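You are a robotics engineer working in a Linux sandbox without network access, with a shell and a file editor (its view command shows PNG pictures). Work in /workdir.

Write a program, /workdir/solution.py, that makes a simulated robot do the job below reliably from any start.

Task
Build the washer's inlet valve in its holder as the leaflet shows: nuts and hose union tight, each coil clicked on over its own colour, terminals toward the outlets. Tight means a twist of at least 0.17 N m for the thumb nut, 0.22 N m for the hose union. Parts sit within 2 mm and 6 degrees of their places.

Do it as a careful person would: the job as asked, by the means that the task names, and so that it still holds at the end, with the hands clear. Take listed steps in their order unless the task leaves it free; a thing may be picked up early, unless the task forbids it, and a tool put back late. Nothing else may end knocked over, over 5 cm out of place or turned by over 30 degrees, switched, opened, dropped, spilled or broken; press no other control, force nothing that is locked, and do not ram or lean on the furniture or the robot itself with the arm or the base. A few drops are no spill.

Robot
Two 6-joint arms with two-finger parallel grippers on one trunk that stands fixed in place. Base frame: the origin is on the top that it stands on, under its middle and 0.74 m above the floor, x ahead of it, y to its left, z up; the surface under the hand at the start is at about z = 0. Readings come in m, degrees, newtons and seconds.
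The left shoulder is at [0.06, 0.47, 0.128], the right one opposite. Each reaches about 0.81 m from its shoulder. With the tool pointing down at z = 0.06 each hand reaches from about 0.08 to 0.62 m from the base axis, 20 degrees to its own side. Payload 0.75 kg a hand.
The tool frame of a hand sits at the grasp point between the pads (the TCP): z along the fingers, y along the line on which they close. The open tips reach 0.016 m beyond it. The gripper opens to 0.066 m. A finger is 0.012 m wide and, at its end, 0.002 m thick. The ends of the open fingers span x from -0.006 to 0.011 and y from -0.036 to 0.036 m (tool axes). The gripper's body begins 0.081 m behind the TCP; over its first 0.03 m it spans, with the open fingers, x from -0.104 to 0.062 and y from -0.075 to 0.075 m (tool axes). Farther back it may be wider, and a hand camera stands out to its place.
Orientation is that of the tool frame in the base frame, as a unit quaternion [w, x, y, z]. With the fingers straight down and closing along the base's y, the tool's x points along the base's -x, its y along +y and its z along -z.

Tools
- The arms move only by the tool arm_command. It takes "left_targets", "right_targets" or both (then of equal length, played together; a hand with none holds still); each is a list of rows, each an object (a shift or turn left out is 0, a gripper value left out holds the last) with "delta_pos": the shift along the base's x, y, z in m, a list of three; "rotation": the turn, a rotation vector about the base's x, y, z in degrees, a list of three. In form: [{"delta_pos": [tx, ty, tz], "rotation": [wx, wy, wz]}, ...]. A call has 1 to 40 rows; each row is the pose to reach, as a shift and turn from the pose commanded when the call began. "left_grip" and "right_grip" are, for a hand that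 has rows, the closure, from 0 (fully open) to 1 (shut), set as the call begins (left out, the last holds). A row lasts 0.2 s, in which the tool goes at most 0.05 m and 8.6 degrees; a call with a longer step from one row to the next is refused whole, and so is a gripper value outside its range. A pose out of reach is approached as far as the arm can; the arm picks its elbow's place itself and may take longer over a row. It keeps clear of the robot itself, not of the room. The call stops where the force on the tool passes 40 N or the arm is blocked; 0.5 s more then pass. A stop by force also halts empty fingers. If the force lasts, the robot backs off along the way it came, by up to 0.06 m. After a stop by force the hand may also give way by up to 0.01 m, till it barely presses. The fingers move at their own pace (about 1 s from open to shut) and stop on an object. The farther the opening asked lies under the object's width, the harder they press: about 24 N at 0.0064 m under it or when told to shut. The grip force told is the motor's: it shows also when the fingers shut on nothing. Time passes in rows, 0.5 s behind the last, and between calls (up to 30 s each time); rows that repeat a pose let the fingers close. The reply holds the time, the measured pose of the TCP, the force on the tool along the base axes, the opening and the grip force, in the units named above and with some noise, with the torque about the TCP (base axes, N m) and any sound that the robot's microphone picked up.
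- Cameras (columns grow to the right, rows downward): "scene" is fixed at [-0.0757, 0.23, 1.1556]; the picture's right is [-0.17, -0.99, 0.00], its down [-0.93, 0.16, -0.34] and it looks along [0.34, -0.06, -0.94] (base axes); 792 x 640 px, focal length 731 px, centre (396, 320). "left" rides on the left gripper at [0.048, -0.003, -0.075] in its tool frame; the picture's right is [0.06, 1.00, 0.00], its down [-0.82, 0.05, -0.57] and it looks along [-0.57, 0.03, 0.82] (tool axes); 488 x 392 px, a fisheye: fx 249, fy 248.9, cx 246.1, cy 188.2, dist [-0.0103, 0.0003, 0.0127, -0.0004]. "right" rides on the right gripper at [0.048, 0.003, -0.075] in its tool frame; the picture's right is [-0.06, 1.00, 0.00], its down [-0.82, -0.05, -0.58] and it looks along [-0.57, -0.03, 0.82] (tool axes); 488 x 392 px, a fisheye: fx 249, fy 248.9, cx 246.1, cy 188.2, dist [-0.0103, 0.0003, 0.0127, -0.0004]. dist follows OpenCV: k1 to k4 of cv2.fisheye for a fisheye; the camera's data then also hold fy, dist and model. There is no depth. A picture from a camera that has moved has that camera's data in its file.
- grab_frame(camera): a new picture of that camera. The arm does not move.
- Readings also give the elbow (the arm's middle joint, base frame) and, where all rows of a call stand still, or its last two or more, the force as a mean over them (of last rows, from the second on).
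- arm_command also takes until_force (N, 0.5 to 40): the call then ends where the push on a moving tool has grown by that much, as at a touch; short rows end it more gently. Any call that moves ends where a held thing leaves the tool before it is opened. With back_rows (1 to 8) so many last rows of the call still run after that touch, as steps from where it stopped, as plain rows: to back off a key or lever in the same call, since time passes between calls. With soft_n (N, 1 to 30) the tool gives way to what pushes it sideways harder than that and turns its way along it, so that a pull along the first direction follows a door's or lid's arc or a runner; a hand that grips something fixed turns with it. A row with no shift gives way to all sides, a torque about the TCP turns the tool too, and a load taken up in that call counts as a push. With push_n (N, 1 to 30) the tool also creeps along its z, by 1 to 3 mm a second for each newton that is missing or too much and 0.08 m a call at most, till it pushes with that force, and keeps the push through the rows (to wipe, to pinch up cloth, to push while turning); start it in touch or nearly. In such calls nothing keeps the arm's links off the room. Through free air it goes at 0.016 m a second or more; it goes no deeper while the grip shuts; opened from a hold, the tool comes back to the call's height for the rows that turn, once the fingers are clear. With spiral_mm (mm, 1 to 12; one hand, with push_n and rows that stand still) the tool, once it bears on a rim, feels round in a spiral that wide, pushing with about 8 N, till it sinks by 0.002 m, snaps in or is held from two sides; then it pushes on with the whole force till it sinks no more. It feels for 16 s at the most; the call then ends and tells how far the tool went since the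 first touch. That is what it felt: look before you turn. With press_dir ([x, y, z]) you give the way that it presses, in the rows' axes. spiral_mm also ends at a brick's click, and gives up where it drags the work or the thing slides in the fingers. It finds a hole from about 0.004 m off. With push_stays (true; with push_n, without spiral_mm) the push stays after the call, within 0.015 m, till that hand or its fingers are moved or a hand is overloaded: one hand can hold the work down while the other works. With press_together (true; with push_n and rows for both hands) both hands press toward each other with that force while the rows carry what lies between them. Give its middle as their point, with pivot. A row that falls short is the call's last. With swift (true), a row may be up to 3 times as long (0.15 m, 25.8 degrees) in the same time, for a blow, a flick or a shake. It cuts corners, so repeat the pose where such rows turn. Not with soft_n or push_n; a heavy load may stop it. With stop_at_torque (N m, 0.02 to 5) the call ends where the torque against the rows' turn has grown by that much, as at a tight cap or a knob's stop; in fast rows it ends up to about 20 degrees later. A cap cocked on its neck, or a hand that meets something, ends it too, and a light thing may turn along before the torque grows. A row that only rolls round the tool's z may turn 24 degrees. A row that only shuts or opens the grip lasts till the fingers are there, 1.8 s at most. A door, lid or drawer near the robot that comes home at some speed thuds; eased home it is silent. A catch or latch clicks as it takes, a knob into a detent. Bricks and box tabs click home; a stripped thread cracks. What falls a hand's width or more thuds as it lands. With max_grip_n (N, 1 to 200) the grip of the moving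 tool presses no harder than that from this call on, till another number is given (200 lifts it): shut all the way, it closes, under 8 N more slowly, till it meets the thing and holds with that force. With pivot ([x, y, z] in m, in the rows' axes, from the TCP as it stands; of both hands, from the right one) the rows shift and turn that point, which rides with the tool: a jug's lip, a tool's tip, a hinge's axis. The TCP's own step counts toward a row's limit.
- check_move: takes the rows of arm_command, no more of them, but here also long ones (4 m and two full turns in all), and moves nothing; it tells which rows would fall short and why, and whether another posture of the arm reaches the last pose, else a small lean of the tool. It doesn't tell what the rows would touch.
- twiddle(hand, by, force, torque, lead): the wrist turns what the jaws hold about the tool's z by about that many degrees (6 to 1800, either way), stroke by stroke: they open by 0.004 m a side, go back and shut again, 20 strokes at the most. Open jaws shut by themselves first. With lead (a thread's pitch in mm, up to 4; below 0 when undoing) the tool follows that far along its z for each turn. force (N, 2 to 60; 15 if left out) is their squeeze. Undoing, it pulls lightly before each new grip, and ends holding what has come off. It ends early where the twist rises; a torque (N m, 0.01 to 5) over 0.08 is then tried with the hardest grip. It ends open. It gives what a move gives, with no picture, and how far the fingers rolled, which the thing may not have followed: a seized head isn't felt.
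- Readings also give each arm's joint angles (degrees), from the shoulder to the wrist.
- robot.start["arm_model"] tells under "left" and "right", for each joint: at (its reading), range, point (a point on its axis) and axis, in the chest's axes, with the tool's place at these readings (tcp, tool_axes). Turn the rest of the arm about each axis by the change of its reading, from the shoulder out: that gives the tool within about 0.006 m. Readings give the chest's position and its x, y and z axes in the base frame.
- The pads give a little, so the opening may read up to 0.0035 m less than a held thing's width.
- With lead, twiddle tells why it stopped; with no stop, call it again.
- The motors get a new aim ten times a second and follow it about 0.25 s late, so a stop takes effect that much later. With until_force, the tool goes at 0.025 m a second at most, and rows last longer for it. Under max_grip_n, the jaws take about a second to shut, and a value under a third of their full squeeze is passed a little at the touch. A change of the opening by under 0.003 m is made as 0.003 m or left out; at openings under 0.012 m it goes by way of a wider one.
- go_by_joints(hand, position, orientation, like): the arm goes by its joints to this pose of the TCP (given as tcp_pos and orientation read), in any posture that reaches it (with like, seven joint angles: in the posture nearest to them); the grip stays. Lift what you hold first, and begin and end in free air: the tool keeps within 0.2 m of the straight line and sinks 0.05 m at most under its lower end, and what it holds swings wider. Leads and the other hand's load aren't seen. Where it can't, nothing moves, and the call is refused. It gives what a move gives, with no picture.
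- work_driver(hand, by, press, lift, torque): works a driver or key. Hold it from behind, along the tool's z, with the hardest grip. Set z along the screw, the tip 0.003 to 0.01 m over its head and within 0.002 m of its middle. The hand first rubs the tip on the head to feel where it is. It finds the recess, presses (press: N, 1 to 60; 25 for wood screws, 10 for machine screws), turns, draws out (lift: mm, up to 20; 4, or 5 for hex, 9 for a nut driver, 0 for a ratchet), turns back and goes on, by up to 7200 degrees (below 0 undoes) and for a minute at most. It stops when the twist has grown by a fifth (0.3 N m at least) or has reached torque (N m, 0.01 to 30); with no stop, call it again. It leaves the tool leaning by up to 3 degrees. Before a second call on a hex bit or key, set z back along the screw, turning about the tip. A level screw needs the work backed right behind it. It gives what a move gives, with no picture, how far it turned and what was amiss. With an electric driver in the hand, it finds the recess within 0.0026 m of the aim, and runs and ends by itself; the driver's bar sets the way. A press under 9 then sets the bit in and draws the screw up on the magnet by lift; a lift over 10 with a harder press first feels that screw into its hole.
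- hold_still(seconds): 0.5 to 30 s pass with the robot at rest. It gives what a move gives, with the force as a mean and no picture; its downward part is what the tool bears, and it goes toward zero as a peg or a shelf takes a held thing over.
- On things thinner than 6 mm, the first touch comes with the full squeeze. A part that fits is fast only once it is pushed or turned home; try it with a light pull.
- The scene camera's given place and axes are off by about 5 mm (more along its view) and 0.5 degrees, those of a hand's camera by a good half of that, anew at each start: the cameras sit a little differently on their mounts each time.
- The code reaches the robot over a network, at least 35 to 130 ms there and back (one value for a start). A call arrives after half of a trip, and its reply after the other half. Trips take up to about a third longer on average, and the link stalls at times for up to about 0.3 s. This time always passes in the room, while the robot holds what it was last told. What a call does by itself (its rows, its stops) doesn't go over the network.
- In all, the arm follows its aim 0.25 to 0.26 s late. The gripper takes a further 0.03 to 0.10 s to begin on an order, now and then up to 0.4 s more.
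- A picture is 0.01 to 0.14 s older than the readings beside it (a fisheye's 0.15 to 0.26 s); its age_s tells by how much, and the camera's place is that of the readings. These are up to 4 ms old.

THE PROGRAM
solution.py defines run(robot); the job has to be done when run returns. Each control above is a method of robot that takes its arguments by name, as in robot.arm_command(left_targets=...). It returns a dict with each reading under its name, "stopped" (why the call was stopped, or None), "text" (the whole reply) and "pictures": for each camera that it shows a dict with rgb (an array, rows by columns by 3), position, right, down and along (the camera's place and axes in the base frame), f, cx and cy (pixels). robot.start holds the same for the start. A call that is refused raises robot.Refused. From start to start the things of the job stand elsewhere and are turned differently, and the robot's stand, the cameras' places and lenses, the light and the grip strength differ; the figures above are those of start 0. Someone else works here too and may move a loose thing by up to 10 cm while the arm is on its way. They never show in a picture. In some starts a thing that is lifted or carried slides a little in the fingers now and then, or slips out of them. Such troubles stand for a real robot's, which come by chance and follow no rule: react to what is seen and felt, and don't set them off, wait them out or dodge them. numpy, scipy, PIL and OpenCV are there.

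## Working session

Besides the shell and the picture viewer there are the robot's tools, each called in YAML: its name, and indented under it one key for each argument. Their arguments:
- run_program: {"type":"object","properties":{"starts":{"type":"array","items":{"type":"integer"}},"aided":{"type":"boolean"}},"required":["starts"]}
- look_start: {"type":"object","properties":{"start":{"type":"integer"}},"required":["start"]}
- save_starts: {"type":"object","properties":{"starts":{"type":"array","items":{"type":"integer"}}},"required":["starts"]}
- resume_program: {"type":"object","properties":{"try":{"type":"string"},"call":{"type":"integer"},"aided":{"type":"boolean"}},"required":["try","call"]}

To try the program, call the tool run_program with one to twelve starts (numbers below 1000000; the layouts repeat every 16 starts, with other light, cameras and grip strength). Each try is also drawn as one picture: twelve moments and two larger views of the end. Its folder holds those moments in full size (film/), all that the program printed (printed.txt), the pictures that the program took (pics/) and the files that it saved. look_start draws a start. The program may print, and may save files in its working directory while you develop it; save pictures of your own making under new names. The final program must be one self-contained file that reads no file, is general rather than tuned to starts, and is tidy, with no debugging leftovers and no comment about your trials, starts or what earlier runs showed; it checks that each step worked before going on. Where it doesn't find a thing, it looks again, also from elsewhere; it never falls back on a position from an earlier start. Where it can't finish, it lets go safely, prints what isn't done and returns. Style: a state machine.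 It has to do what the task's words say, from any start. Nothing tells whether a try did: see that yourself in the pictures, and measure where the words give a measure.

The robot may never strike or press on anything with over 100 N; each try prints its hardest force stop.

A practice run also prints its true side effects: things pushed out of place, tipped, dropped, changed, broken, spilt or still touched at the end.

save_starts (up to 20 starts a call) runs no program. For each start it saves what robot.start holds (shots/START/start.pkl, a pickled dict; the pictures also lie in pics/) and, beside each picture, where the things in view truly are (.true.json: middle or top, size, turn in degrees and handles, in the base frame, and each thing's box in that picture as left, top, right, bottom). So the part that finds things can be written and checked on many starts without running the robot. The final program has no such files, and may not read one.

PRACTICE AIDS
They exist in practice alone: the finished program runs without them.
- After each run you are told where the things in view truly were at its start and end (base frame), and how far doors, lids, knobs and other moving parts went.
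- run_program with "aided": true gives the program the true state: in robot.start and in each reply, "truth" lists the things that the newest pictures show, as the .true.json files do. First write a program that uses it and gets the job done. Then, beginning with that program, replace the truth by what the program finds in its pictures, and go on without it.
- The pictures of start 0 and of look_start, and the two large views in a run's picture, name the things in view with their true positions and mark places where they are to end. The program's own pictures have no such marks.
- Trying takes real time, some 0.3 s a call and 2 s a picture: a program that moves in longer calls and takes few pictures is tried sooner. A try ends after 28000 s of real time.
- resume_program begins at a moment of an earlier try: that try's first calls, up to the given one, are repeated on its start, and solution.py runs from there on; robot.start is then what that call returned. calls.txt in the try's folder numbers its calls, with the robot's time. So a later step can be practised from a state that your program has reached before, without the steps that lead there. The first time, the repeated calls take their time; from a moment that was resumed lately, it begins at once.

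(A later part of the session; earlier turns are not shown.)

```bash
cd /workdir; cat src/a_head.py src/b_shapes.py src/c_view.py src/d_arm.py
```

```text
"""Builds the washer's inlet valve in its holder."""
import copy
import re
from functools import cached_property
from itertools import islice, permutations, product

import cv2
import numpy as np
from scipy.spatial.transform import Rotation

MM = 1e-3
DEG = np.pi / 180
EX, EY, EZ = np.eye(3)


# ---------------------------------------------------------------- geometry

def turn(vector):
    """Rotation matrix of a rotation vector in radians."""
    return cv2.Rodrigues(np.asarray(vector, float))[0]


def turn_vector(matrix):
    return Rotation.from_matrix(matrix).as_rotvec()


def squared_up(matrix):
    u, _, v = np.linalg.svd(matrix)
    return u @ v


def unit(vector):
    return vector / np.linalg.norm(vector, axis=-1, keepdims=True)


def wrapped(angle, period=2 * np.pi):
    return (angle + period / 2) % period - period / 2


class Pose:
    """A place and its axes; a @ b chains poses, a(points) maps points out of the frame."""

    def __init__(self, p=(0, 0, 0), R=None):
        self.p = np.array(p, float)
        self.R = np.eye(3) if R is None else np.array(R, float)

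    def __matmul__(self, other):
        return Pose(self.p + self.R @ other.p, self.R @ other.R)

    def __call__(self, points):
        return np.asarray(points) @ self.R.T + self.p

    @property
    def inverse(self):
        return Pose(-self.R.T @ self.p, self.R.T)

    @property
    def yaw(self):
        return np.arctan2(self.R[1, 0], self.R[0, 0])

    @property
    def tilt(self):
        return np.arccos(np.clip(self.R[2, 2], -1, 1))

    def moved(self, shift=(0, 0, 0), rotation=(0, 0, 0)):
        """Shifted, and turned about its own origin, along the outer axes."""
        return Pose(self.p + shift, turn(rotation) @ self.R)

    def raised(self, height):
        return Pose(self.p + height * EZ, self.R)

    def way_to(self, other):
        return np.r_[other.p - self.p, turn_vector(other.R @ self.R.T)]


def upright(x, y, z=0.0, yaw=0.0):
    return Pose((x, y, z), turn(yaw * EZ))


# ---------------------------------------------------------------- shapes (given in mm)

class Ring:
    """A level circle that hides nothing: the rim of a hole."""

    def __init__(self, radius, z, x=0.0, y=0.0):
        self.radius, self.centre = radius * MM, np.array([x, y, z]) * MM
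        self.corners, self.core = [self.centre], np.zeros((0, 3))

    def edges(self, eye, step):
        return circle_points(self.centre, self.radius, EX, EY, step)

    def hides(self, eye, points):
        return np.zeros(len(points), bool)

    def distance(self, points):
        return np.full(len(points), np.inf)


class Box:
    """A block, with its upright edges rounded off by corner; rims names the faces that show level edges."""

    def __init__(self, xs, ys, zs, corner=0.0, rims=(0, 1)):
        self.low, self.high = np.sort(np.array([xs, ys, zs]) * MM, axis=1).T
        self.corner, self.rims = corner * MM, rims
        self.corners = list(product(*zip(self.low, self.high)))
        self.core = self.low + list(product((0.1, 0.9), (0.1, 0.9), (0.25, 0.5, 0.75))) * (self.high - self.low)

    def edges(self, eye, step):
        (x0, y0, z0), (x1, y1, z1), trim = self.low, self.high, self.corner
        ends = [] if trim else [((x, y, z0), (x, y, z1)) for x in (x0, x1) for y in (y0, y1)]
        for z in np.array([z0, z1])[list(self.rims)]:
            ends += [((x0 + trim, y, z), (x1 - trim, y, z)) for y in (y0, y1)]
            ends += [((x, y0 + trim, z), (x, y1 - trim, z)) for x in (x0, x1)]
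        return joined([line_points(np.array(start), np.array(end), step) for start, end in ends])

    def hides(self, eye, points):
        ray = points - eye + 1e-12
        a, b = (self.low + SKIN - eye) / ray, (self.high - SKIN - eye) / ray
        enter, leave = np.minimum(a, b).max(1), np.maximum(a, b).min(1)
        return (enter < leave) & (enter < 1) & (leave > 0)

    def distance(self, points):
        return signed_distance(np.maximum(self.low - points, points - self.high))


class Rod:
    """A cylinder along z (or along y, at height y then); rims names the ends that show an edge."""

    def __init__(self, radius, span, x=0.0, y=0.0, rims=(0, 1), along_y=False, sides=True):
        self.radius, self.span, self.rims, self.sides = radius * MM, np.array(span) * MM, rims, sides
        self.u, self.v, self.axis = (EX, EZ, EY) if along_y else (EX, EY, EZ)
        self.foot = (x * self.u + y * self.v) * MM
        self.corners = joined(self.rim(end, 3 * MM) for end in (0, 1))[0]
        self.core = joined(circle_points(self.foot + along * self.axis, 0.8 * self.radius, self.u, self.v, 4 * MM)
                           for along in np.linspace(*self.span, 5)[1:-1])[0]

    def rim(self, end, step):
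        return circle_points(self.foot + self.span[end] * self.axis, self.radius, self.u, self.v, step)

    def edges(self, eye, step):
        found = [self.rim(end, step) for end in self.rims]
        a, b = (eye - self.foot) @ self.u, (eye - self.foot) @ self.v
        if self.sides and np.hypot(a, b) > 1.5 * self.radius:
            spread = np.arccos(self.radius / np.hypot(a, b))
            for angle in np.arctan2(b, a) + np.array([-spread, spread]):
                side = self.foot + self.radius * (np.cos(angle) * self.u + np.sin(angle) * self.v)
                found.append(line_points(side + self.span[0] * self.axis, side + self.span[1] * self.axis, step))
        return joined(found)

    def hides(self, eye, points):
        axes = np.array([self.u, self.v, self.axis]).T
        start, ray = (eye - self.foot) @ axes, (points - eye) @ axes + 1e-12
        a, b = (ray[:, :2] ** 2).sum(1), ray[:, :2] @ start[:2]
        root = b * b - a * (start[:2] @ start[:2] - (self.radius - SKIN) ** 2)
        half = np.sqrt(np.maximum(root, 0))
        low, high = (self.span.min() + SKIN - start[2]) / ray[:, 2], (self.span.max() - SKIN - start[2]) / ray[:, 2]
        enter = np.maximum((-b - half) / a, np.minimum(low, high))
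        leave = np.minimum((-b + half) / a, np.maximum(low, high))
        return (root > 0) & (enter < leave) & (enter < 1) & (leave > 0)

    def distance(self, points):
        u, v, along = np.array([self.u, self.v, self.axis]) @ (points - self.foot).T
        return signed_distance(np.c_[np.hypot(u, v) - self.radius, np.maximum(self.span[0] - along, along - self.span[1])])


SKIN = 0.05 * MM


def signed_distance(beyond):
    return np.linalg.norm(np.maximum(beyond, 0), axis=1) + np.minimum(beyond.max(1), 0)


def joined(pairs):
    pairs = list(pairs) + [(np.zeros((0, 3)), np.zeros((0, 3)))]
    return np.vstack([pair[0] for pair in pairs]), np.vstack([pair[1] for pair in pairs])


def line_points(start, end, step):
    count = max(1, int(np.linalg.norm(end - start) / step + 0.377))
    share = (np.arange(count)[:, None] + 0.5) / count
    return start + share * (end - start), np.tile(unit(end - start), (count, 1))


def circle_points(centre, radius, u, v, step):
    count = max(12, int(2 * np.pi * radius / step))
    angle = np.arange(count)[:, None] * 2 * np.pi / count
    return centre + radius * (np.cos(angle) * u + np.sin(angle) * v), np.cos(angle) * v - np.sin(angle) * u


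def hidden(shape, eye, points):
    """Which points (in the shape's frame) the shape hides from the eye."""
    mask = np.zeros(len(points), bool)
    for piece in shape:
        mask |= piece.hides(eye, points)
    return mask


# ---------------------------------------------------------------- pictures

def camera_pose(picture):
    return Pose(picture["position"], squared_up(np.array([picture["right"], picture["down"], picture["along"]]).T))


class Lens:
    """Maps between a fisheye's pixels and rays in the camera's frame."""

    def __init__(self, picture):
        self.focal = np.array([picture["f"], picture["fy"]])
        self.centre = np.array([picture["cx"], picture["cy"]])
        self.dist = [float(k) for k in picture["dist"]]

    def stretch(self, angle):
        k, t = self.dist, angle * angle
        return 1 + t * (k[0] + t * (k[1] + t * (k[2] + t * k[3])))

    def pixels(self, points):
        off = np.hypot(points[..., 0], points[..., 1]) + 1e-12
        angle = np.minimum(np.arctan2(off, points[..., 2]), 1.5)
        return points[..., :2] * (angle * self.stretch(angle) / off)[..., None] * self.focal + self.centre

    def rays(self, pixels):
        flat = (np.asarray(pixels, float) - self.centre) / self.focal
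        off = np.linalg.norm(flat, axis=-1, keepdims=True) + 1e-12
        angle = off
        for _ in range(8):
            angle = off / self.stretch(angle)
        return np.concatenate([flat * np.sin(angle) / off, np.cos(angle)], -1)


FINGER = ([(-0.6, 0, 16.5), (7.9, 0, 16.5), (7.9, 1.2, 16.5), (15.5, 23, -28), (15.5, 60, -28), (0, 70, -90),
           (-40, 0, -110), (-26.5, 6, -56), (-7, 0.3, -2)],
          [(27.5, 5.5, -46), (29.5, 21, -49), (27, 26, -56), (0, 50, -90), (0, 5.5, -90)])     # outlines, in mm


class View:
    """A picture of a hand's camera, with the arm's readings at that time."""

    def __init__(self, picture, arm):
        self.arm, self.joints, self.opening = arm, arm.joints, arm.opening
        self.lens, self.rgb = Lens(picture), picture["rgb"]
        self.place()

    def place(self):
        """Works out where the camera truly was, by the arm's present calibration."""
        self.tool = self.arm.chain.pose(self.joints)
        self.pose = self.tool @ self.arm.mount
        self.__dict__.pop("clear", None)

    @cached_property
    def image(self):
        return cv2.GaussianBlur(self.rgb.astype(np.float32), (0, 0), 0.6)

    @cached_property
    def clear(self):
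        """1 where neither a finger nor the lens's rim hides the scene."""
        mask = np.zeros(self.rgb.shape[:2], np.uint8)
        cv2.circle(mask, tuple(int(c) for c in self.lens.centre), int(1.04 * self.lens.focal[0]), 1, -1)
        for outline in FINGER:
            corners = np.array(outline) * MM + (0, self.opening / 2, 0)
            points = np.vstack([line_points(a, b, 3 * MM)[0] for a, b in zip(corners, np.roll(corners, -1, 0))])
            for side in (-1, 1):
                pixels = self.lens.pixels(self.arm.mount.inverse(points * (1, side, 1)))
                cv2.fillPoly(mask, [pixels.round().astype(np.int32)], 0)
        return cv2.erode(mask, np.ones((7, 7)), borderValue=0).astype(np.float32)

    def pixels(self, points):
        return self.lens.pixels((np.asarray(points) - self.pose.p) @ self.pose.R)


def sample(image, pixels, how=cv2.INTER_LINEAR):
    """An image's values at a table of pixels (rows by columns by 2)."""
    return cv2.remap(image, pixels.astype(np.float32), None, how)


# ---------------------------------------------------------------- arms

class Trouble(Exception):
    """A step did not work out."""


POINTING_DOWN = np.diag([-1.0, 1.0, -1.0])


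def hand_axes(yaw, pitch=0.0):
    """Fingers down with the camera looking along the heading yaw; pitch swings the tips that way."""
    return turn(yaw * EZ) @ turn(-pitch * EY) @ POINTING_DOWN


def heading_and_lean(axes):
    swing = np.cross(-EZ, axes[:, 2])
    lean = swing / np.sinc(np.arccos(np.clip(-axes[2, 2], -1, 1)) / np.pi)
    return Pose(R=turn(-lean) @ axes @ POINTING_DOWN).yaw, lean


def hand_points(opening):
    """Points all over the gripper, in the tool's frame."""
    points = []
    for back in (0, 2, 4, 7, 10, 14, 19, 25, 32, 40, 50, 62, 78):
        xs = np.linspace(-0.6 - 0.36 * back, 30 if back > 55 else 7.9 + 0.18 * back, 3 + back // 10)
        ys = opening / 2 / MM + np.linspace(0, min(2 + 0.5 * back, 32), 2 + back // 12)
        points += [(x, side * y, 16.5 - back) for x in xs for y in ys for side in (-1, 1)]
    points += [(x, y, z) for x in np.linspace(-104, 62, 10) for y in np.linspace(-75, 75, 9) for z in (-81, -111)]
    points += [(x, y, -66) for x in (35, 50, 65) for y in (-18, 0, 18)]
    return np.array(points) * MM


HAND = hand_points(0.03)
MAST = unit(np.array([-0.3, 0, 1]))     # the way in which the robot's own mast rises from the origin


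def mast_gap(tool):
    return np.linalg.norm(np.cross(tool(HAND), MAST), axis=1).min() - 0.04


class Chain:
    """The kinematics of an arm's six moving joints."""

    def __init__(self, model, chest):
        self.used = [i for i, (low, high) in enumerate(model["range"]) if high > low]
        self.start = np.radians(model["at"])[self.used]
        self.limits = np.radians(model["range"])[self.used]
        self.points = chest(np.array(model["point"])[self.used])
        self.axes = unit(np.array(model["axis"], float)[self.used]) @ chest.R.T
        self.tool = chest @ Pose(model["tcp"], squared_up(np.array(model["tool_axes"]).T))
        self.screw = np.sign(self.axes[5] @ self.tool.R[:, 2])      # the way in which the last joint drives a screw in
        self.points[5], self.axes[5] = self.tool.p, self.screw * self.tool.R[:, 2]

    def corrected(self, offsets, shift, lean):
        """The same arm with its joints reading low by offsets, and its foot shifted and leaning."""
        shoulder = Pose(self.points[1])
        foot = shoulder.moved(shift, lean) @ shoulder.inverse
        other = copy.copy(self)
        other.start, other.points = self.start - offsets, foot(self.points)
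        other.axes, other.tool = self.axes @ foot.R.T, foot @ self.tool
        return other

    def links(self, joints):
        moved, points, axes = Pose(), [], []
        for point, axis, angle in zip(self.points, self.axes, joints - self.start):
            points.append(moved(point))
            axes.append(moved.R @ axis)
            rotation = turn(axis * angle)
            moved = moved @ Pose(point - rotation @ point, rotation)
        return moved @ self.tool, np.array(points), np.array(axes)

    def pose(self, joints):
        return self.links(joints)[0]

    def jacobian(self, joints, held=Pose()):
        tool, points, axes = self.links(joints)
        pose = tool @ held
        return pose, np.vstack([np.cross(axes, pose.p - points).T, axes.T])

    def solve(self, goal, joints):
        """The joint angles near these that give a pose, or None."""
        for _ in range(25):
            pose, jacobian = self.jacobian(joints)
            way = pose.way_to(goal)
            if np.abs(way).max() < 1e-6:
                return joints
            step = np.linalg.solve(jacobian.T @ jacobian + 1e-7 * np.eye(6), jacobian.T @ way)
            joints = joints + step * min(1, 0.3 / np.abs(step).max())
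        return None


class Arm:
    """One arm. Poses are true ones: the joints' offsets and friction are allowed for here."""

    BAND = np.array([0.22, 0.62, 0.36, 0.28, 0.33, 0.28]) * DEG     # lead at which friction lets a joint go
    SAG = np.array([[0, 1.85, 1.2, 2, 2, 0], [0, 1, 0, 0, 0, 0]]) * DEG     # per metre of the hand's and elbow's lever
    LEVERS = np.array([0.65, 0.65, 0.5, 0.2, 0.2, 0])       # the farthest that the TCP gets from each axis
    WIDEST = 0.066
< truncated lines 373-398 >
... weights = np.repeat([1 / (0.06 * MM), 1 / (0.06 * DEG)], 3)
        system = np.vstack([jacobian * weights[:, None], np.eye(6) / (0.035 * DEG)])
        self.joints = joints + np.linalg.lstsq(system, np.r_[pose.way_to(told) * weights, np.zeros(6)], rcond=None)[0]
        self.opening, self.squeeze, self.force, self.torque = (
            reply[self.side + name] for name in ("_opening", "_grasp_force", "_wrist_force", "_torque"))
        self.clicked |= bool(re.search("heard:.*(snap|click)", reply["text"]))
        self.reply = reply

    def resync(self):
        """Takes the commanded pose to be the one that holds the arm where it is."""
        self.extra = np.zeros(6)            # what the joints need hereabouts besides their sag
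        self.note_aim(self.resting(self.joints))

    def note_aim(self, aim):
        self.aim, self.commanded = aim, self.told.pose(aim)

    def resting(self, joints):
        """The aim at which the arm rests at these readings, with no load on its friction."""
        tool, points, axes = self.told.links(joints)
        hand, elbow = ((np.cross(weight - points, EZ) * axes).sum(1) for weight in (tool(-0.1 * EZ), points[2]))
        return joints + hand * self.SAG[0] + elbow * self.SAG[1] + np.clip(self.extra, -1.6 * DEG, 1.6 * DEG)

    @property
    def pose(self):
        return self.chain.pose(self.joints)

    def azimuth(self, point):
        return np.arctan2(point[1] - self.shoulder[1], point[0] - self.shoulder[0])

    def radius(self, point):
        return np.hypot(*(point[:2] - self.shoulder[:2]))

    def view(self):
        """A picture of the hand's camera, taken once the arm has come to rest."""
        self.wait()
        return View(self.robot.grab_frame(camera=self.side)["pictures"][self.side], self)

    def side_view(self):
        """A picture with the hand rolled by about a quarter turn."""
        angle = self.chain.screw * self.aim[5]
        aims = self.rolled(angle - np.copysign(80 * DEG, angle), 20 * DEG)
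        self.send(aims[:max(self.clear_rows(aims), 0)])
        return self.view()

    def grip(self, opening):
        """Brings the fingers to an opening, or onto what lies between them."""
        self.send([self.aim] * 2, opening)

    def relax(self, opening=None):
        """Stops pushing, and only then opens."""
        self.send(list(np.linspace(self.aim, self.resting(self.joints), 4)[1:]))
        if opening:
            self.grip(opening)

    def wait(self, seconds=0.5):
        self.read(self.robot.hold_still(seconds=seconds))

    def rows(self, aims):
        ways = [self.commanded.way_to(self.told.pose(aim)) for aim in aims]
        return [{"delta_pos": way[:3].tolist(), "rotation": np.degrees(way[3:]).tolist()} for way in ways]

    def send(self, aims, opening=None, **options):
        """Plays these joint aims as rows; tells whether they ran to their end."""
        for first in range(0, len(aims), 40):
            batch = aims[first:first + 40]
            options[self.side + "_targets"] = self.rows(batch)
            if opening is not None:
                options[self.side + "_grip"] = float(np.clip(1 - opening / self.WIDEST, 0, 1))
            self.read(self.robot.arm_command(**options))
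            self.note_aim(batch[-1])
            if self.reply["stopped"] or "out of reach" in self.reply["text"]:
                self.resync()
                if "left the tool" in str(self.reply["stopped"]):
                    raise Trouble("it slipped out of the fingers")
                return False
        return True

    def polar(self, pose):
        heading, lean = heading_and_lean(pose.R)
        azimuth = self.azimuth(pose.p)
        return np.r_[self.radius(pose.p), azimuth, pose.p[2], wrapped(heading - azimuth), turn(-azimuth * EZ) @ lean]

    def unpolar(self, values):
        radius, azimuth, z, heading = values[:4]
        swing = turn(azimuth * EZ)
        place = np.r_[(self.shoulder + radius * swing[:, 0])[:2], z]
        return Pose(place, swing @ turn(values[4:]) @ hand_axes(heading))

    def plan(self, goals, pace):
        """Joint readings, one a row, on a way through these poses."""
        path = [self.joints]
        for goal in goals:
            for pose in self.past_mast(self.chain.pose(path[-1]), goal):
                path += self.arc(path[-1], pose, pace) or self.swing(path[-1], pose, pace)
                path += path[-1:] * (pose is not goals[-1])     # a pause keeps the arm from cutting the corner
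        return np.array(path[1:])

    def past_mast(self, start, goal, tries=3):
        """The goal, and before it the corners by which the hand keeps off the robot's mast."""
        poses = [self.unpolar(values) for values in np.linspace(self.polar(start), self.polar(goal), 12)]
        gaps = [mast_gap(pose) for pose in poses]
        if not tries or min(gaps) > min(5 * MM, gaps[0], gaps[-1]) - 3 * MM:
            return [goal]
        say("PAST MAST", np.array(gaps))  # DEV
        corner = poses[np.argmin(gaps)]
        middle = corner(-0.1 * EZ)
        while mast_gap(corner) < 20 * MM:
            corner = corner.moved(5 * MM * unit(middle - MAST * middle[2] / MAST[2]))
        return self.past_mast(start, corner, tries - 1) + self.past_mast(corner, goal, tries - 1)

    def arc(self, joints, goal, pace):
        """The way round the shoulder to a pose, or None where the arm cannot follow it."""
        a, b, path = self.polar(self.chain.pose(joints)), self.polar(goal), []
        length = np.linalg.norm([b[0] - a[0], max(a[0], b[0]) * (b[1] - a[1]), b[2] - a[2]])
        angle = abs(b[1] - a[1] + b[3] - a[3]) + np.linalg.norm(b[4:] - a[4:]) + 0.5 * abs(b[1] - a[1])
        count = int(max(length / pace, angle / (6.5 * DEG))) + 1
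        for share in np.arange(1, count + 1) / count:
            before, joints = joints, self.chain.solve(self.unpolar(a + share * (b - a)), joints)
            if joints is None or not self.allows(joints, DEG) or np.abs(joints - before).max() > 20 * DEG:
                return None
            path.append(joints)
        return path

    def swing(self, joints, goal, pace):
        """The way to a pose with each joint turning evenly."""
        end = self.posture(goal, DEG)
        if end is None:
            raise Trouble("a pose is out of the %s arm's reach" % self.side)
        say("SWING", np.degrees(joints).round().tolist(), np.degrees(end).round().tolist())  # DEV
        change = np.abs(end - joints)
        count = int(max(change @ self.LEVERS / pace, change.sum() / (6.5 * DEG))) + 1
        return list(np.linspace(joints, end, count + 1)[1:])

    def posture(self, pose, margin=6 * DEG):
        """The joint readings at a pose, or None where it is out of reach."""
        joints = self.chain.start
        if np.linalg.norm(pose(self.wrist) - self.shoulder) > self.stretch:
            return None
        a, b = self.polar(self.chain.pose(joints)), self.polar(pose)
        for share in (0.5, 1):
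            joints = self.chain.solve(self.unpolar(a + share * (b - a)), joints)
            if joints is None:
                return None
        return joints if self.allows(joints, margin) else None

    def way_up(self, pose, height):
        """Poses from this one up to a height: straight up as far as the arm reaches, then toward an easier posture."""
        if pose.p[2] > height:
            return []
        place, way = self.polar(pose), []
        for z in np.linspace(place[2], height, 7)[1:]:
            below, place = place, np.r_[place[:2], z, place[3:]]
            for step in range(30):
                pose = self.unpolar(place)
                if self.posture(pose, 3 * DEG) is not None:
                    break
                place[0] += 3 * MM * np.sign(0.38 - self.radius(pose(self.wrist)))
                place[3:] *= 1 if 3 * MM * step < z - below[2] else 0.97
            if place[0] != below[0] and not way:
                way.append(below)
        return [self.unpolar(values) for values in way + [place]]

    def allows(self, joints, margin):
        low, high = self.chain.limits.T.copy()
        (low[2], high[2]), low[4] = self.ELBOW, self.WRIST_BEND
        return bool(((joints > low + margin) & (joints < high - margin)).all())

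    def clear_rows(self, aims):
        """Asks the robot how many of these aims the arm can follow without meeting the robot itself."""
        answer = self.robot.check_move(**{self.side + "_targets": self.rows(aims)})
        short = re.search(r"fall short: rows? (\d+)", answer["text"])
        return int(short[1]) - 2 if short else len(aims)

    def move(self, *goals, pace=0.035, opening=None, free=True):
        """Goes through these poses. free tells that nothing is touched, so that the arm can learn from its miss."""
        if not goals:
            return
        path = self.plan(goals, pace)
        before = path[-2] if len(path) > 1 else self.joints
        path = np.vstack([path[:-1], before + np.outer([0.6, 0.88, 1], path[-1] - before)])
        recent = path - np.vstack([np.tile(self.joints, (4, 1)), path])[:len(path)]
        way = np.clip(recent / (0.15 * DEG), -1, 1)
        self.extra *= np.exp(-np.linalg.norm((path[-1] - self.joints)[:5]) / (25 * DEG))
        aims = [self.resting(joints) + lead for joints, lead in zip(path, way * self.BAND)]
        if not self.send(aims + [aims[-1], self.resting(path[-1])], opening):
            raise Trouble("the %s arm was stopped: %s" % (self.side, self.reply["stopped"] or "out of reach"))
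        if free:
            short = (path[-1] - self.joints) * (np.abs(way[-1]) > 0.9)
            self.extra += 0.6 * short
            self.note_aim(self.aim - 0.2 * short)

    def rolled(self, to, pace):
        """Aims that turn the last joint alone to an angle, which counts the way that drives a screw in."""
        goal = np.r_[self.aim[:5], self.chain.screw * to]
        return list(np.linspace(self.aim, goal, int(abs(goal[5] - self.aim[5]) / pace) + 2)[1:])

    def roll_range(self):
        """The angles between which the open hand can roll where it is."""
        self.send(self.rolled(0, 22 * DEG))
        ends = []
        for end in (-160 * DEG, 160 * DEG):
            aims = [self.aim] + self.rolled(end, 10 * DEG)
            ends.append(self.chain.screw * aims[max(self.clear_rows(aims[1:]), 0)][5])
        return ends

    def twist(self, to, pace, torque):
        """Rolls toward an angle; tells whether it met that torque on the way."""
        if self.send(self.rolled(to, pace), stop_at_torque=torque):
            return False
        if "torque" not in str(self.reply["stopped"]):
            raise Trouble("the %s hand was stopped: %s" % (self.side, self.reply["stopped"]))
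        return True

    def nudge(self, change):
        """Shifts some joints by a little, while friction keeps the others where they are."""
        before, way = self.joints, np.sign(change)
        rest = self.resting(before + change)
        self.send([rest + way * self.BAND / 2] * 2 + [rest])
        short = way * (before + change - self.joints)
        stuck = way * (self.joints - before) < 0.025 * DEG
        self.extra += way * np.where(stuck, np.maximum(0.5 * short, 0) + 0.07 * DEG, 0.5 * short)

    def dip(self, depth):
        """Lowers the hand by the shoulder alone, so that the other joints keep their places; it presses but lightly."""
        goal = self.joints - depth / self.chain.jacobian(self.joints)[1][2, 1] * np.eye(6)[1]
        way = np.sign(goal - self.joints)
        for more in (0.1 * DEG, 0.55 * DEG):
            short = way @ (goal - self.joints)
            if short > 0.2 * DEG:
                peak = self.resting(goal) + way * (self.BAND + more)
                self.send([peak - way * short * share for share in (0.6, 0.3, 0, 0)] + [peak - way * self.BAND])

    def height_over(self, goal, held=Pose()):
        return (self.pose @ held).p[2] - goal.p[2]

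    def lower(self, goal, held=Pose()):
        """Feeds the frame held down toward a goal till it is there or bears on something; tells how far above it it is."""
        while self.height_over(goal, held) > -0.5 * MM:
            before = self.height_over(goal, held)
            self.move(goal.raised(max(before - 7 * MM, -2 * MM)) @ held.inverse, pace=0.004, free=False)
            if before - self.height_over(goal, held) < 2 * MM:
                self.dip(3 * MM)
                if before - self.height_over(goal, held) < 2 * MM:
                    break
        say("down", goal.way_to(self.pose @ held), self.force)  # DEV
        return self.height_over(goal, held)

    def bear_down(self, depth):
        """Aims the shoulder so far past its friction that the hand presses lightly, and follows down by that depth."""
        change = -depth / self.chain.jacobian(self.joints)[1][2, 1]
        shoulder = self.resting(self.joints)[1] + change + np.sign(change) * self.BAND[1]
        self.send([np.r_[self.aim[0], shoulder, self.aim[2:]]])

    def push(self, force):
        """Presses the tool down where it is, harder and harder, till something clicks or it bears that force."""
        pose = self.pose
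        for lead in np.arange(4 * MM, 2 * MM * force, 3 * MM):
            joints = self.chain.solve(pose.raised(-lead), self.joints)
            if self.clicked or self.force[2] > force or joints is None or not self.send([self.resting(joints)] * 2):
                break
        self.relax()

    def settle(self, goal, held=Pose(), side=0.6 * MM, height=1.0 * MM, yaw=1.0 * DEG, above=0.0):
        """Nudges till the frame held (in the tool's) lies about that near the goal, or else that far above it, on the
        arc along which the shoulder alone will lower it there."""
        scale = np.diag(1 / np.array([side, side, height, 0.9 * DEG, 0.9 * DEG, yaw]))
        for attempt in range(18):
            pose, jacobian = self.chain.jacobian(self.joints, held)
            arc = jacobian[:, 1] / jacobian[2, 1] * (above > 0)
            scale[:2, 2] = -arc[:2] / side
            error = scale @ (pose.way_to(goal) + above * arc)
            self.tries = attempt  # DEV
            if max(np.hypot(*error[:2]), abs(error[2]), np.hypot(*error[3:5]), abs(error[5])) < 1 + attempt / 20:
                break
            self.nudge(fewest_joints(scale @ jacobian, error))


def fewest_joints(jacobian, error):
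    """A small joint change that brings a scaled error well under one, moving as few joints as it can."""
    def best(chosen):
        part = jacobian[:, chosen]
        change = np.zeros(6)
        change[chosen] = np.linalg.solve(part.T @ part + np.eye(len(chosen)) / (2 * DEG) ** 2, part.T @ error)
        return np.linalg.norm(error - jacobian @ change), change

    chosen = list(range(6))
    while len(chosen) > 1:
        fewer = min(([j for j in chosen if j != drop] for drop in chosen), key=lambda rest: best(rest)[0])
        if best(fewer)[0] > 0.75:
            break
        chosen = fewer
    return best(chosen)[1]
```

```bash
cd /workdir; sed -n 95,135p src/d_arm.py; cat src/e_calib.py src/f_kinds.py
```

```text
    """One arm. Poses are true ones: the joints' offsets and friction are allowed for here."""

    BAND = np.array([0.22, 0.62, 0.36, 0.28, 0.33, 0.28]) * DEG     # lead at which friction lets a joint go
    SAG = np.array([[0, 1.85, 1.2, 2, 2, 0], [0, 1, 0, 0, 0, 0]]) * DEG     # per metre of the hand's and elbow's lever
    LEVERS = np.array([0.65, 0.65, 0.5, 0.2, 0.2, 0])       # the farthest that the TCP gets from each axis
    WIDEST = 0.066
    GIRTH = 0.088       # how near the hand may come to the axis of its own shoulder
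    ELBOW = np.array([20, 165]) * DEG
    WRIST_BEND = 10 * DEG       # the least: a straight wrist cannot follow every turn

    def __init__(self, robot, side):
        start = robot.start
        self.robot, self.side = robot, side
        chest = Pose(start["chest position"], np.array(start["chest axes"]).T)
        self.chain = self.told = Chain(start["arm_model"][side], chest)
        self.shoulder = self.told.points[1]
        self.wrist = self.told.tool.inverse(self.told.points[4]) * EZ       # in the tool's frame
        straight = np.r_[self.told.start[:2], self.ELBOW[0], self.told.start[3:]]
        self.stretch = np.linalg.norm(self.told.pose(straight)(self.wrist) - self.shoulder)
        self.clicked = False
        self.read(start)
        self.mount = self.told_mount = self.pose.inverse @ camera_pose(start["pictures"][side])
        self.resync()
        self.commanded.R = POINTING_DOWN

    def read(self, reply):
        """Takes the joint angles that agree best with all of the readings."""
        joints = np.radians(reply[self.side + "_joint angles"])[self.chain.used]
        w, x, y, z = reply[self.side + "_orientation"]
        told = Pose(reply[self.side + "_tcp_pos"], Rotation.from_quat([x, y, z, w]).as_matrix())
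        pose, jacobian = self.told.jacobian(joints)
        weights = np.repeat([1 / (0.06 * MM), 1 / (0.06 * DEG)], 3)
        system = np.vstack([jacobian * weights[:, None], np.eye(6) / (0.035 * DEG)])
        self.joints = joints + np.linalg.lstsq(system, np.r_[pose.way_to(told) * weights, np.zeros(6)], rcond=None)[0]
        self.opening, self.squeeze, self.force, self.torque = (
            reply[self.side + name] for name in ("_opening", "_grasp_force", "_wrist_force", "_torque"))
        self.clicked |= bool(re.search("heard:.*(snap|click)", reply["text"]))
        self.reply = reply

    def resync(self):
        """Takes the commanded pose to be the one that holds the arm where it is."""


# ---------------------------------------------------------------- calibration on the table's texture

CELL = 0.7 * MM
PATCH = 20


def table_colour(views):
    """The table fills most of the views, so its colour is their usual one."""
    return np.median(np.vstack([view.image[::4, ::4][view.clear[::4, ::4] > 0] for view in views]), 0)


def table_mask(colours, arm):
    """1 for the colours that this arm's camera gives the bare table, in light or shade."""
    red, green, blue = np.moveaxis(np.log((colours + 3) / arm.table_colour), -1, 0)
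    tint = np.log(arm.table_colour[2] / arm.table_colour[0])
    bare = (blue - red > -0.55 * tint) & (blue - red < 0.6) & (blue - green < 0.35) & (blue - green > -0.15) & (blue > -0.8)
    return bare.astype(np.float32)


class TableMap:
    """The table's fine texture in a view, as seen from straight above on a grid that all views share."""

    SIZE = 640

    def __init__(self, view):
        middle = view.pose.p + 0.3 * view.pose.p[2] * view.pose.R[:, 2]
        self.corner = np.round(middle[:2] / CELL).astype(int) - self.SIZE // 2
        x, y = np.meshgrid(*(CELL * (self.corner[:, None] + np.arange(self.SIZE))), indexing="ij")
        points = np.stack([x, y, 0 * x], -1)
        pixels = view.pixels(points)
        bare = cv2.erode(table_mask(view.image, view.arm), np.ones((7, 7))) * view.clear
        sharp = ((points - view.pose.p) ** 2).sum(2) < 0.45 * view.pose.p[2]
        valid = ((sample(bare, pixels) > 0.99) & sharp).astype(np.float32)
        shade = sample(np.log(view.image.sum(2) + 1), pixels) * valid
        fine, coarse = (cv2.GaussianBlur(shade, (0, 0), s) / (cv2.GaussianBlur(valid, (0, 0), s) + 1e-6)
                        for s in (1.2, 5))
        self.texture = (fine - coarse) * valid
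        self.cover = cv2.blur(valid, (2 * PATCH + 1,) * 2) > 0.97

    def covers(self, cell, margin):
        i, j = cell - self.corner
        return min(i, j) >= margin and max(i, j) < self.SIZE - margin and self.cover[i, j]

    def patch(self, cell, half):
        i, j = cell - self.corner
        return self.texture[i - half:i + half + 1, j - half:j + half + 1]


def peak_offset(before, at, after):
    return 0.5 * (before - after) / np.minimum(before - 2 * at + after, -1e-9)


def match_table(views, search):
    """Pairs of views, and their pairs of rays, that show the same spot of the table."""
    maps, pairs, rays = [TableMap(view) for view in views], [], []
    low, high = np.min([m.corner for m in maps], 0), np.max([m.corner for m in maps], 0) + TableMap.SIZE
    for cell in np.stack(np.meshgrid(*map(np.arange, low, high, (30, 30))), -1).reshape(-1, 2):
        seen = [k for k, m in enumerate(maps) if m.covers(cell, PATCH + search)]
        if len(seen) < 2:
            continue
        spot = np.r_[cell * CELL, 0]
        a = min(seen, key=lambda k: np.linalg.norm(views[k].pose.p - spot))
        for b in seen:
            if b == a:
                continue
            score = cv2.matchTemplate(maps[b].patch(cell, PATCH + search), maps[a].patch(cell, PATCH),
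                                      cv2.TM_CCOEFF_NORMED)
            i, j = np.unravel_index(score.argmax(), score.shape)
            if score[i, j] > 0.55 and 0 < min(i, j) and max(i, j) < 2 * search:
                shift = [i + peak_offset(*score[i - 1:i + 2, j]), j + peak_offset(*score[i, j - 1:j + 2]), search]
                pairs.append((a, b))
                rays.append((views[a].pose.inverse(spot), views[b].pose.inverse(spot + (np.array(shift) - search) * CELL)))
    return np.array(pairs), unit(np.array(rays).reshape(-1, 2, 3))


def match_equations(poses, pairs, rays, scale):
    """Normal equations for small moves of the cameras that bring matched rays together, and the misses in pixels."""
    places, axes = np.array([pose.p for pose in poses]), np.array([pose.R for pose in poses])

    def misses(moves):
        p = [places[pairs[:, k]] + moves[6 * k:6 * k + 3] for k in (0, 1)]
        R = [(turn(moves[6 * k + 3:6 * k + 6]) @ axes)[pairs[:, k]] for k in (0, 1)]
        ray = np.einsum("nij,nj->ni", R[0], rays[:, 0])
        spots = p[0] - ray * (p[0][:, 2:] / ray[:, 2:])
        return 250 * (unit(np.einsum("nji,nj->ni", R[1], spots - p[1])) - rays[:, 1])

    miss = misses(np.zeros(12))
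    slopes = np.stack([(misses(1e-6 * e) - miss) / 1e-6 for e in np.eye(12)], -1)
    jacobian = np.zeros((len(pairs), 3, len(poses), 6))
    for k in (0, 1):
        jacobian[np.arange(len(pairs)), :, pairs[:, k]] = slopes[..., 6 * k:6 * k + 6]
    jacobian, size = jacobian.reshape(miss.size, -1), np.linalg.norm(miss, axis=1)
    weighted = jacobian.T / np.repeat(0.3 ** 2 * (1 + (size / scale) ** 2), 3)
    return weighted @ jacobian, weighted @ miss.ravel(), size


ARM_ERRORS = np.r_[[2 * DEG] * 6, [2 * MM] * 3, [0.3 * DEG] * 2, [3 * MM] * 3, [0.3 * DEG] * 3]
READING_ERRORS = np.repeat([0.15 * MM, 0.05 * DEG], 3)


def with_errors(arm, errors):
    """The chain and the camera's mount under errors of the joints, of the foot and of the mount."""
    chain = arm.told.corrected(errors[:6], errors[6:9], np.r_[errors[9:11], 0])
    return chain, arm.told_mount.moved(errors[11:14], errors[14:])


def calibrate(arms, views):
    """Corrects the arms' chains and mounts so that all views agree; returns each arm's count of good matches."""
    for arm in arms:
        arm.table_colour = table_colour([view for view in views if view.arm is arm])
    count = len(ARM_ERRORS)
    owner = np.array([arms.index(view.arm) for view in views])
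    spread = np.r_[np.tile(ARM_ERRORS, len(arms)), np.tile(READING_ERRORS, len(views))]
    values = np.zeros(len(spread))
    errors, wobble = values[:count * len(arms)].reshape(-1, count), values[count * len(arms):].reshape(-1, 6)

    def cameras(change):
        settings = [with_errors(arm, own + change) for arm, own in zip(arms, errors)]
        return [settings[k][0].pose(view.joints) @ settings[k][1] for view, k in zip(views, owner)]

    for search, noise in ((48, 1.5), (10, 0.7), (4, 0.4)):
        pairs, rays = match_table(views, search)
        if len(pairs) < 30:
            return [0] * len(arms)
        poses = cameras(0)
        effect = np.zeros((len(views), 6, len(arms), count))
        for column, change in enumerate(1e-6 * np.eye(count)):
            effect[np.arange(len(views)), :, owner, column] = [a.way_to(b) / 1e-6 for a, b in zip(poses, cameras(change))]
        effect = np.hstack([effect.reshape(wobble.size, -1), np.eye(wobble.size)])
        for scale in np.geomspace(search / 2, noise, 10):
            poses = [pose.moved(way[:3], way[3:]) for pose, way in zip(cameras(0), wobble)]
            normal, pull, size = match_equations(poses, pairs, rays, scale)
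            values -= np.linalg.solve(effect.T @ normal @ effect + np.diag(spread ** -2),
                                      effect.T @ pull + values / spread ** 2)
        for arm, own in zip(arms, errors):
            arm.chain, arm.mount = with_errors(arm, own)
        for view in views:
            view.place()
    calibrate.info = errors, wobble, size  # DEV
    return [int(((size < 1) & (owner[pairs] == k).all(1)).sum()) for k in range(len(arms))]


# ---------------------------------------------------------------- the things of the job

class Kind:
    """A kind of thing: its shape, spots (mm) that show its colour, and the turns (degrees) by which it may fall over."""

    def __init__(self, name, shape, spots, period=0, step=1.5, falls=(), faint=0.0):
        self.name, self.shape, self.spots = name, shape, np.array(spots, float) * MM
        self.period = period * DEG          # the turn after which it looks the same; 0 if round
        self.faint = faint                  # how much less support than others its edges find in a picture
        self.step, self.scale = step * MM, np.ones(3)
        self.corners = np.vstack([piece.corners for piece in shape])
        cores = [piece.core for piece in shape if len(piece.core)]      # points within its walls
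        self.core, self.bulk = np.vstack(cores), max(cores, key=lambda core: np.ptp(core, axis=0).prod())
        self.radius, self.height = np.hypot(*self.corners[:, :2].T).max(), self.corners[:, 2].max()
        self.stances = [Pose()] + [self.grounded(self.centred(turn(fall * DEG))) for fall in falls]

    def centred(self, axes, place=np.zeros(3)):
        """Its pose when it is turned so and has its middle at that place."""
        return Pose(place - axes[:, 2] * self.height / 2, axes)

    def flipped(self, pose):
        """That pose with top and bottom changing places."""
        return pose @ Pose(self.height * EZ, turn(np.pi * EY))

    def grounded(self, pose):
        """That pose, brought up or down till it touches the table."""
        return pose.raised(-pose(self.corners)[:, 2].min())

    def squashed(self, share):
        """The same kind, pressed together along its y to this share of its width."""
        other = copy.copy(self)
        other.scale = np.array([1, share, 1])
        return other

    def edges(self, eye):
        """Points on the edges that it shows to the eye, and the edges' directions there."""
        eye = eye / self.scale
        points, ways = joined(piece.edges(eye, self.step) for piece in self.shape)
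        shown = ~hidden(self.shape, eye, points)
        return points[shown] * self.scale, unit(ways[shown] * self.scale)

    def alike(self, pose):
        """The poses in which it looks as in this one."""
        return [pose @ upright(0, 0, 0, yaw) for yaw in np.arange(0, 359 * DEG, self.period or 15 * DEG)]


def spots_round(radius, z):
    return [(radius * np.cos(a), radius * np.sin(a), z) for a in np.arange(8) * np.pi / 4]


BORES = (-40, 0, 40)
STUDS = (-80, 80)
INLET = 62
FLANGE = 15.3       # the top of the strainer's, on which the seal lies

HOLDER = Kind("holder", [Box((-118, 118), (-73, 73), (0, 11.8)), Box((-20, 20), (-71, -61), (11.8, 22))]
              + [Ring(3, 12, x, y) for x in (-100, 100) for y in (-60, 60)]
              + [Box((s * 97.7, s * 108), (-45, 15), (11.8, 24.8), rims=(1,)) for s in (-1, 1)]
              + [Box((s * 64, s * 94.7), (-15 + t * 21.5, -15 + t * 30), (11.8, 24.8), rims=(1,))
                 for s in (-1, 1) for t in (-1, 1)],
              [(x, y, 12) for x in (-40, 0, 40) for y in (-30, 0, 30, 55)], 360, 4)
BODY = Kind("body", [Box((-94, 94), (-18, 18), (0, 23.8), 2), Box((-16, 16), (18, 77.7), (0, 17), 2),
                     Rod(13, (17, 45.1), 0, INLET, rims=(1,)), Ring(9.3, 45.1, 0, INLET)]
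            + [piece for x in BORES for piece in (
                Ring(12.1, 23.8, x), Rod(6.6, (-25.5, -18), x, 8.5, rims=(0,), along_y=True),
                Rod(5.6, (-40, -25.5), x, 8.5, rims=(0,), along_y=True))]
            + [piece for x in STUDS for piece in (
                Box((x - 12, x + 12), (-12, 12), (23.8, 27.8), rims=(1,)), Rod(3, (27.8, 47.3), x, rims=(1,)))],
            [(x, y, 24) for x in (-60, -20, 20, 60) for y in (-12, 12)], 360, 2.5)
DIAPHRAGM = Kind("diaphragm", [Rod(11.5, (0, 3)), Rod(6, (3, 15.7), rims=(1,)), Ring(4, 15.7)],
                 spots_round(9.5, 3), falls=(113 * EY, 180 * EY))
RACK = Kind("rack", [Box((-85, 85), (-20, 20), (0, 14))], [(x, 13, 14) for x in (-45, 0, 45)], 180, 4)
STAND = Kind("stand", [Box((s * 54, s * 66), (-24, 24), (0, 14)) for s in (-1, 1)] + [Box((-70, 70), (-6, 6), (0, 4.5))],
             [], 180, 4)
PLUNGER = Kind("plunger", [Rod(3.5, (0.6, 29.4)), Ring(2.8, 0), Ring(2.8, 30)], [(0, 0, 30)],
               step=0.6, falls=(90 * EY,), faint=0.11)
TUBE = Kind("guide tube", [Rod(11.5, (0, 4.5), rims=(0,)), Rod(15, (4.5, 8.4)), Rod(8.65, (8.4, 41), rims=(1,))],
            spots_round(4, 42), falls=(101 * EY, 180 * EY))
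PLATE = Kind("clamp plate", [Box((-92.5, 92.5), (-16, 16), (0, 3.8), 5)] + [Ring(10.2, 3.8, x) for x in BORES]
             + [Ring(4.2, 3.8, x) for x in STUDS], [(x, y, 4) for x in (-60, -20, 20, 60) for y in (-9, 9)], 180, 2.5)
NUT = Kind("thumb nut", [Rod(6.9, (0, 3.4), rims=(0,)), Rod(10.9, (3.4, 13.8)), Ring(3, 13.8), Ring(3.6, 0)],
           spots_round(7, 14), falls=(90 * EY, 180 * EY))
STRAINER = Kind("strainer", [Rod(8.6, (0, 13), rims=(0,)), Rod(12, (13, FLANGE)), Rod(6, (FLANGE, 27), rims=(1,)),
                             Ring(3.6, 27)], spots_round(9.5, FLANGE), falls=(75 * EY, 117 * EY, 180 * EY))
SEAL = Kind("seal", [Rod(11, (0, 0.9), rims=(), sides=False), Rod(11.9, (0.9, 4.8)), Ring(6.9, 4.8)], spots_round(9.5, 5))
UNION = Kind("hose union", [Rod(17.5, (0, 19)), Rod(8.5, (19, 42.3), rims=(1,)), Ring(6.6, 42.3), Ring(13.5, 0)],
             spots_round(14, 19), falls=(90 * EY, 111 * EY, 180 * EY))
COIL = Kind("coil", [Box((-15.1, 15.1), (-15.1, 15.1), (0, 26.1), 4), Ring(9.1, 26.1), Ring(9.1, 0),
                     Box((-8.9, 8.9), (-22.8, -15), (4, 17.8))]
            + [Box((s * 1.7, s * 7), (-19.5, -18.6), (17.8, 25), rims=(1,)) for s in (-1, 1)],
            spots_round(12, 26), 360, falls=(90 * EY, -90 * EY, 180 * EY, 90 * EX, -90 * EX))


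class Thing:
    def __init__(self, kind, pose, support=1.0):
        self.kind, self.pose, self.support = kind, pose, support

    def hides(self, eye, points):
        inward = self.pose.inverse
        return hidden(self.kind.shape, inward(eye), inward(points))

    def distance(self, points):
        points = self.pose.inverse(points)
        return np.min([piece.distance(points) for piece in self.kind.shape], 0)

    def gap(self, points):
        """As distance, but the points in its holes count as just clear of it."""
        distance, inside = self.distance(points), self.pose.inverse(points)
        for ring in self.kind.shape:
            if isinstance(ring, Ring):
                distance[(np.hypot(*(inside - ring.centre)[:, :2].T) < ring.radius + 1 * MM) & (distance < 0)] = 0
        return distance

    def neighbours(self, things):
        return [other for other in things if other is not self
                and np.linalg.norm(other.pose.p - self.pose.p) < other.kind.radius + self.kind.radius + 0.05]

    @property
    def top(self):
        return self.pose(self.kind.corners)[:, 2].max()

    @property
    def bottom(self):
        return self.pose(self.kind.corners)[:, 2].min()

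    @property
    def middle(self):
        return self.pose(self.kind.height / 2 * EZ)

    @property
    def fallen(self):
        return self.pose.tilt > 30 * DEG
```

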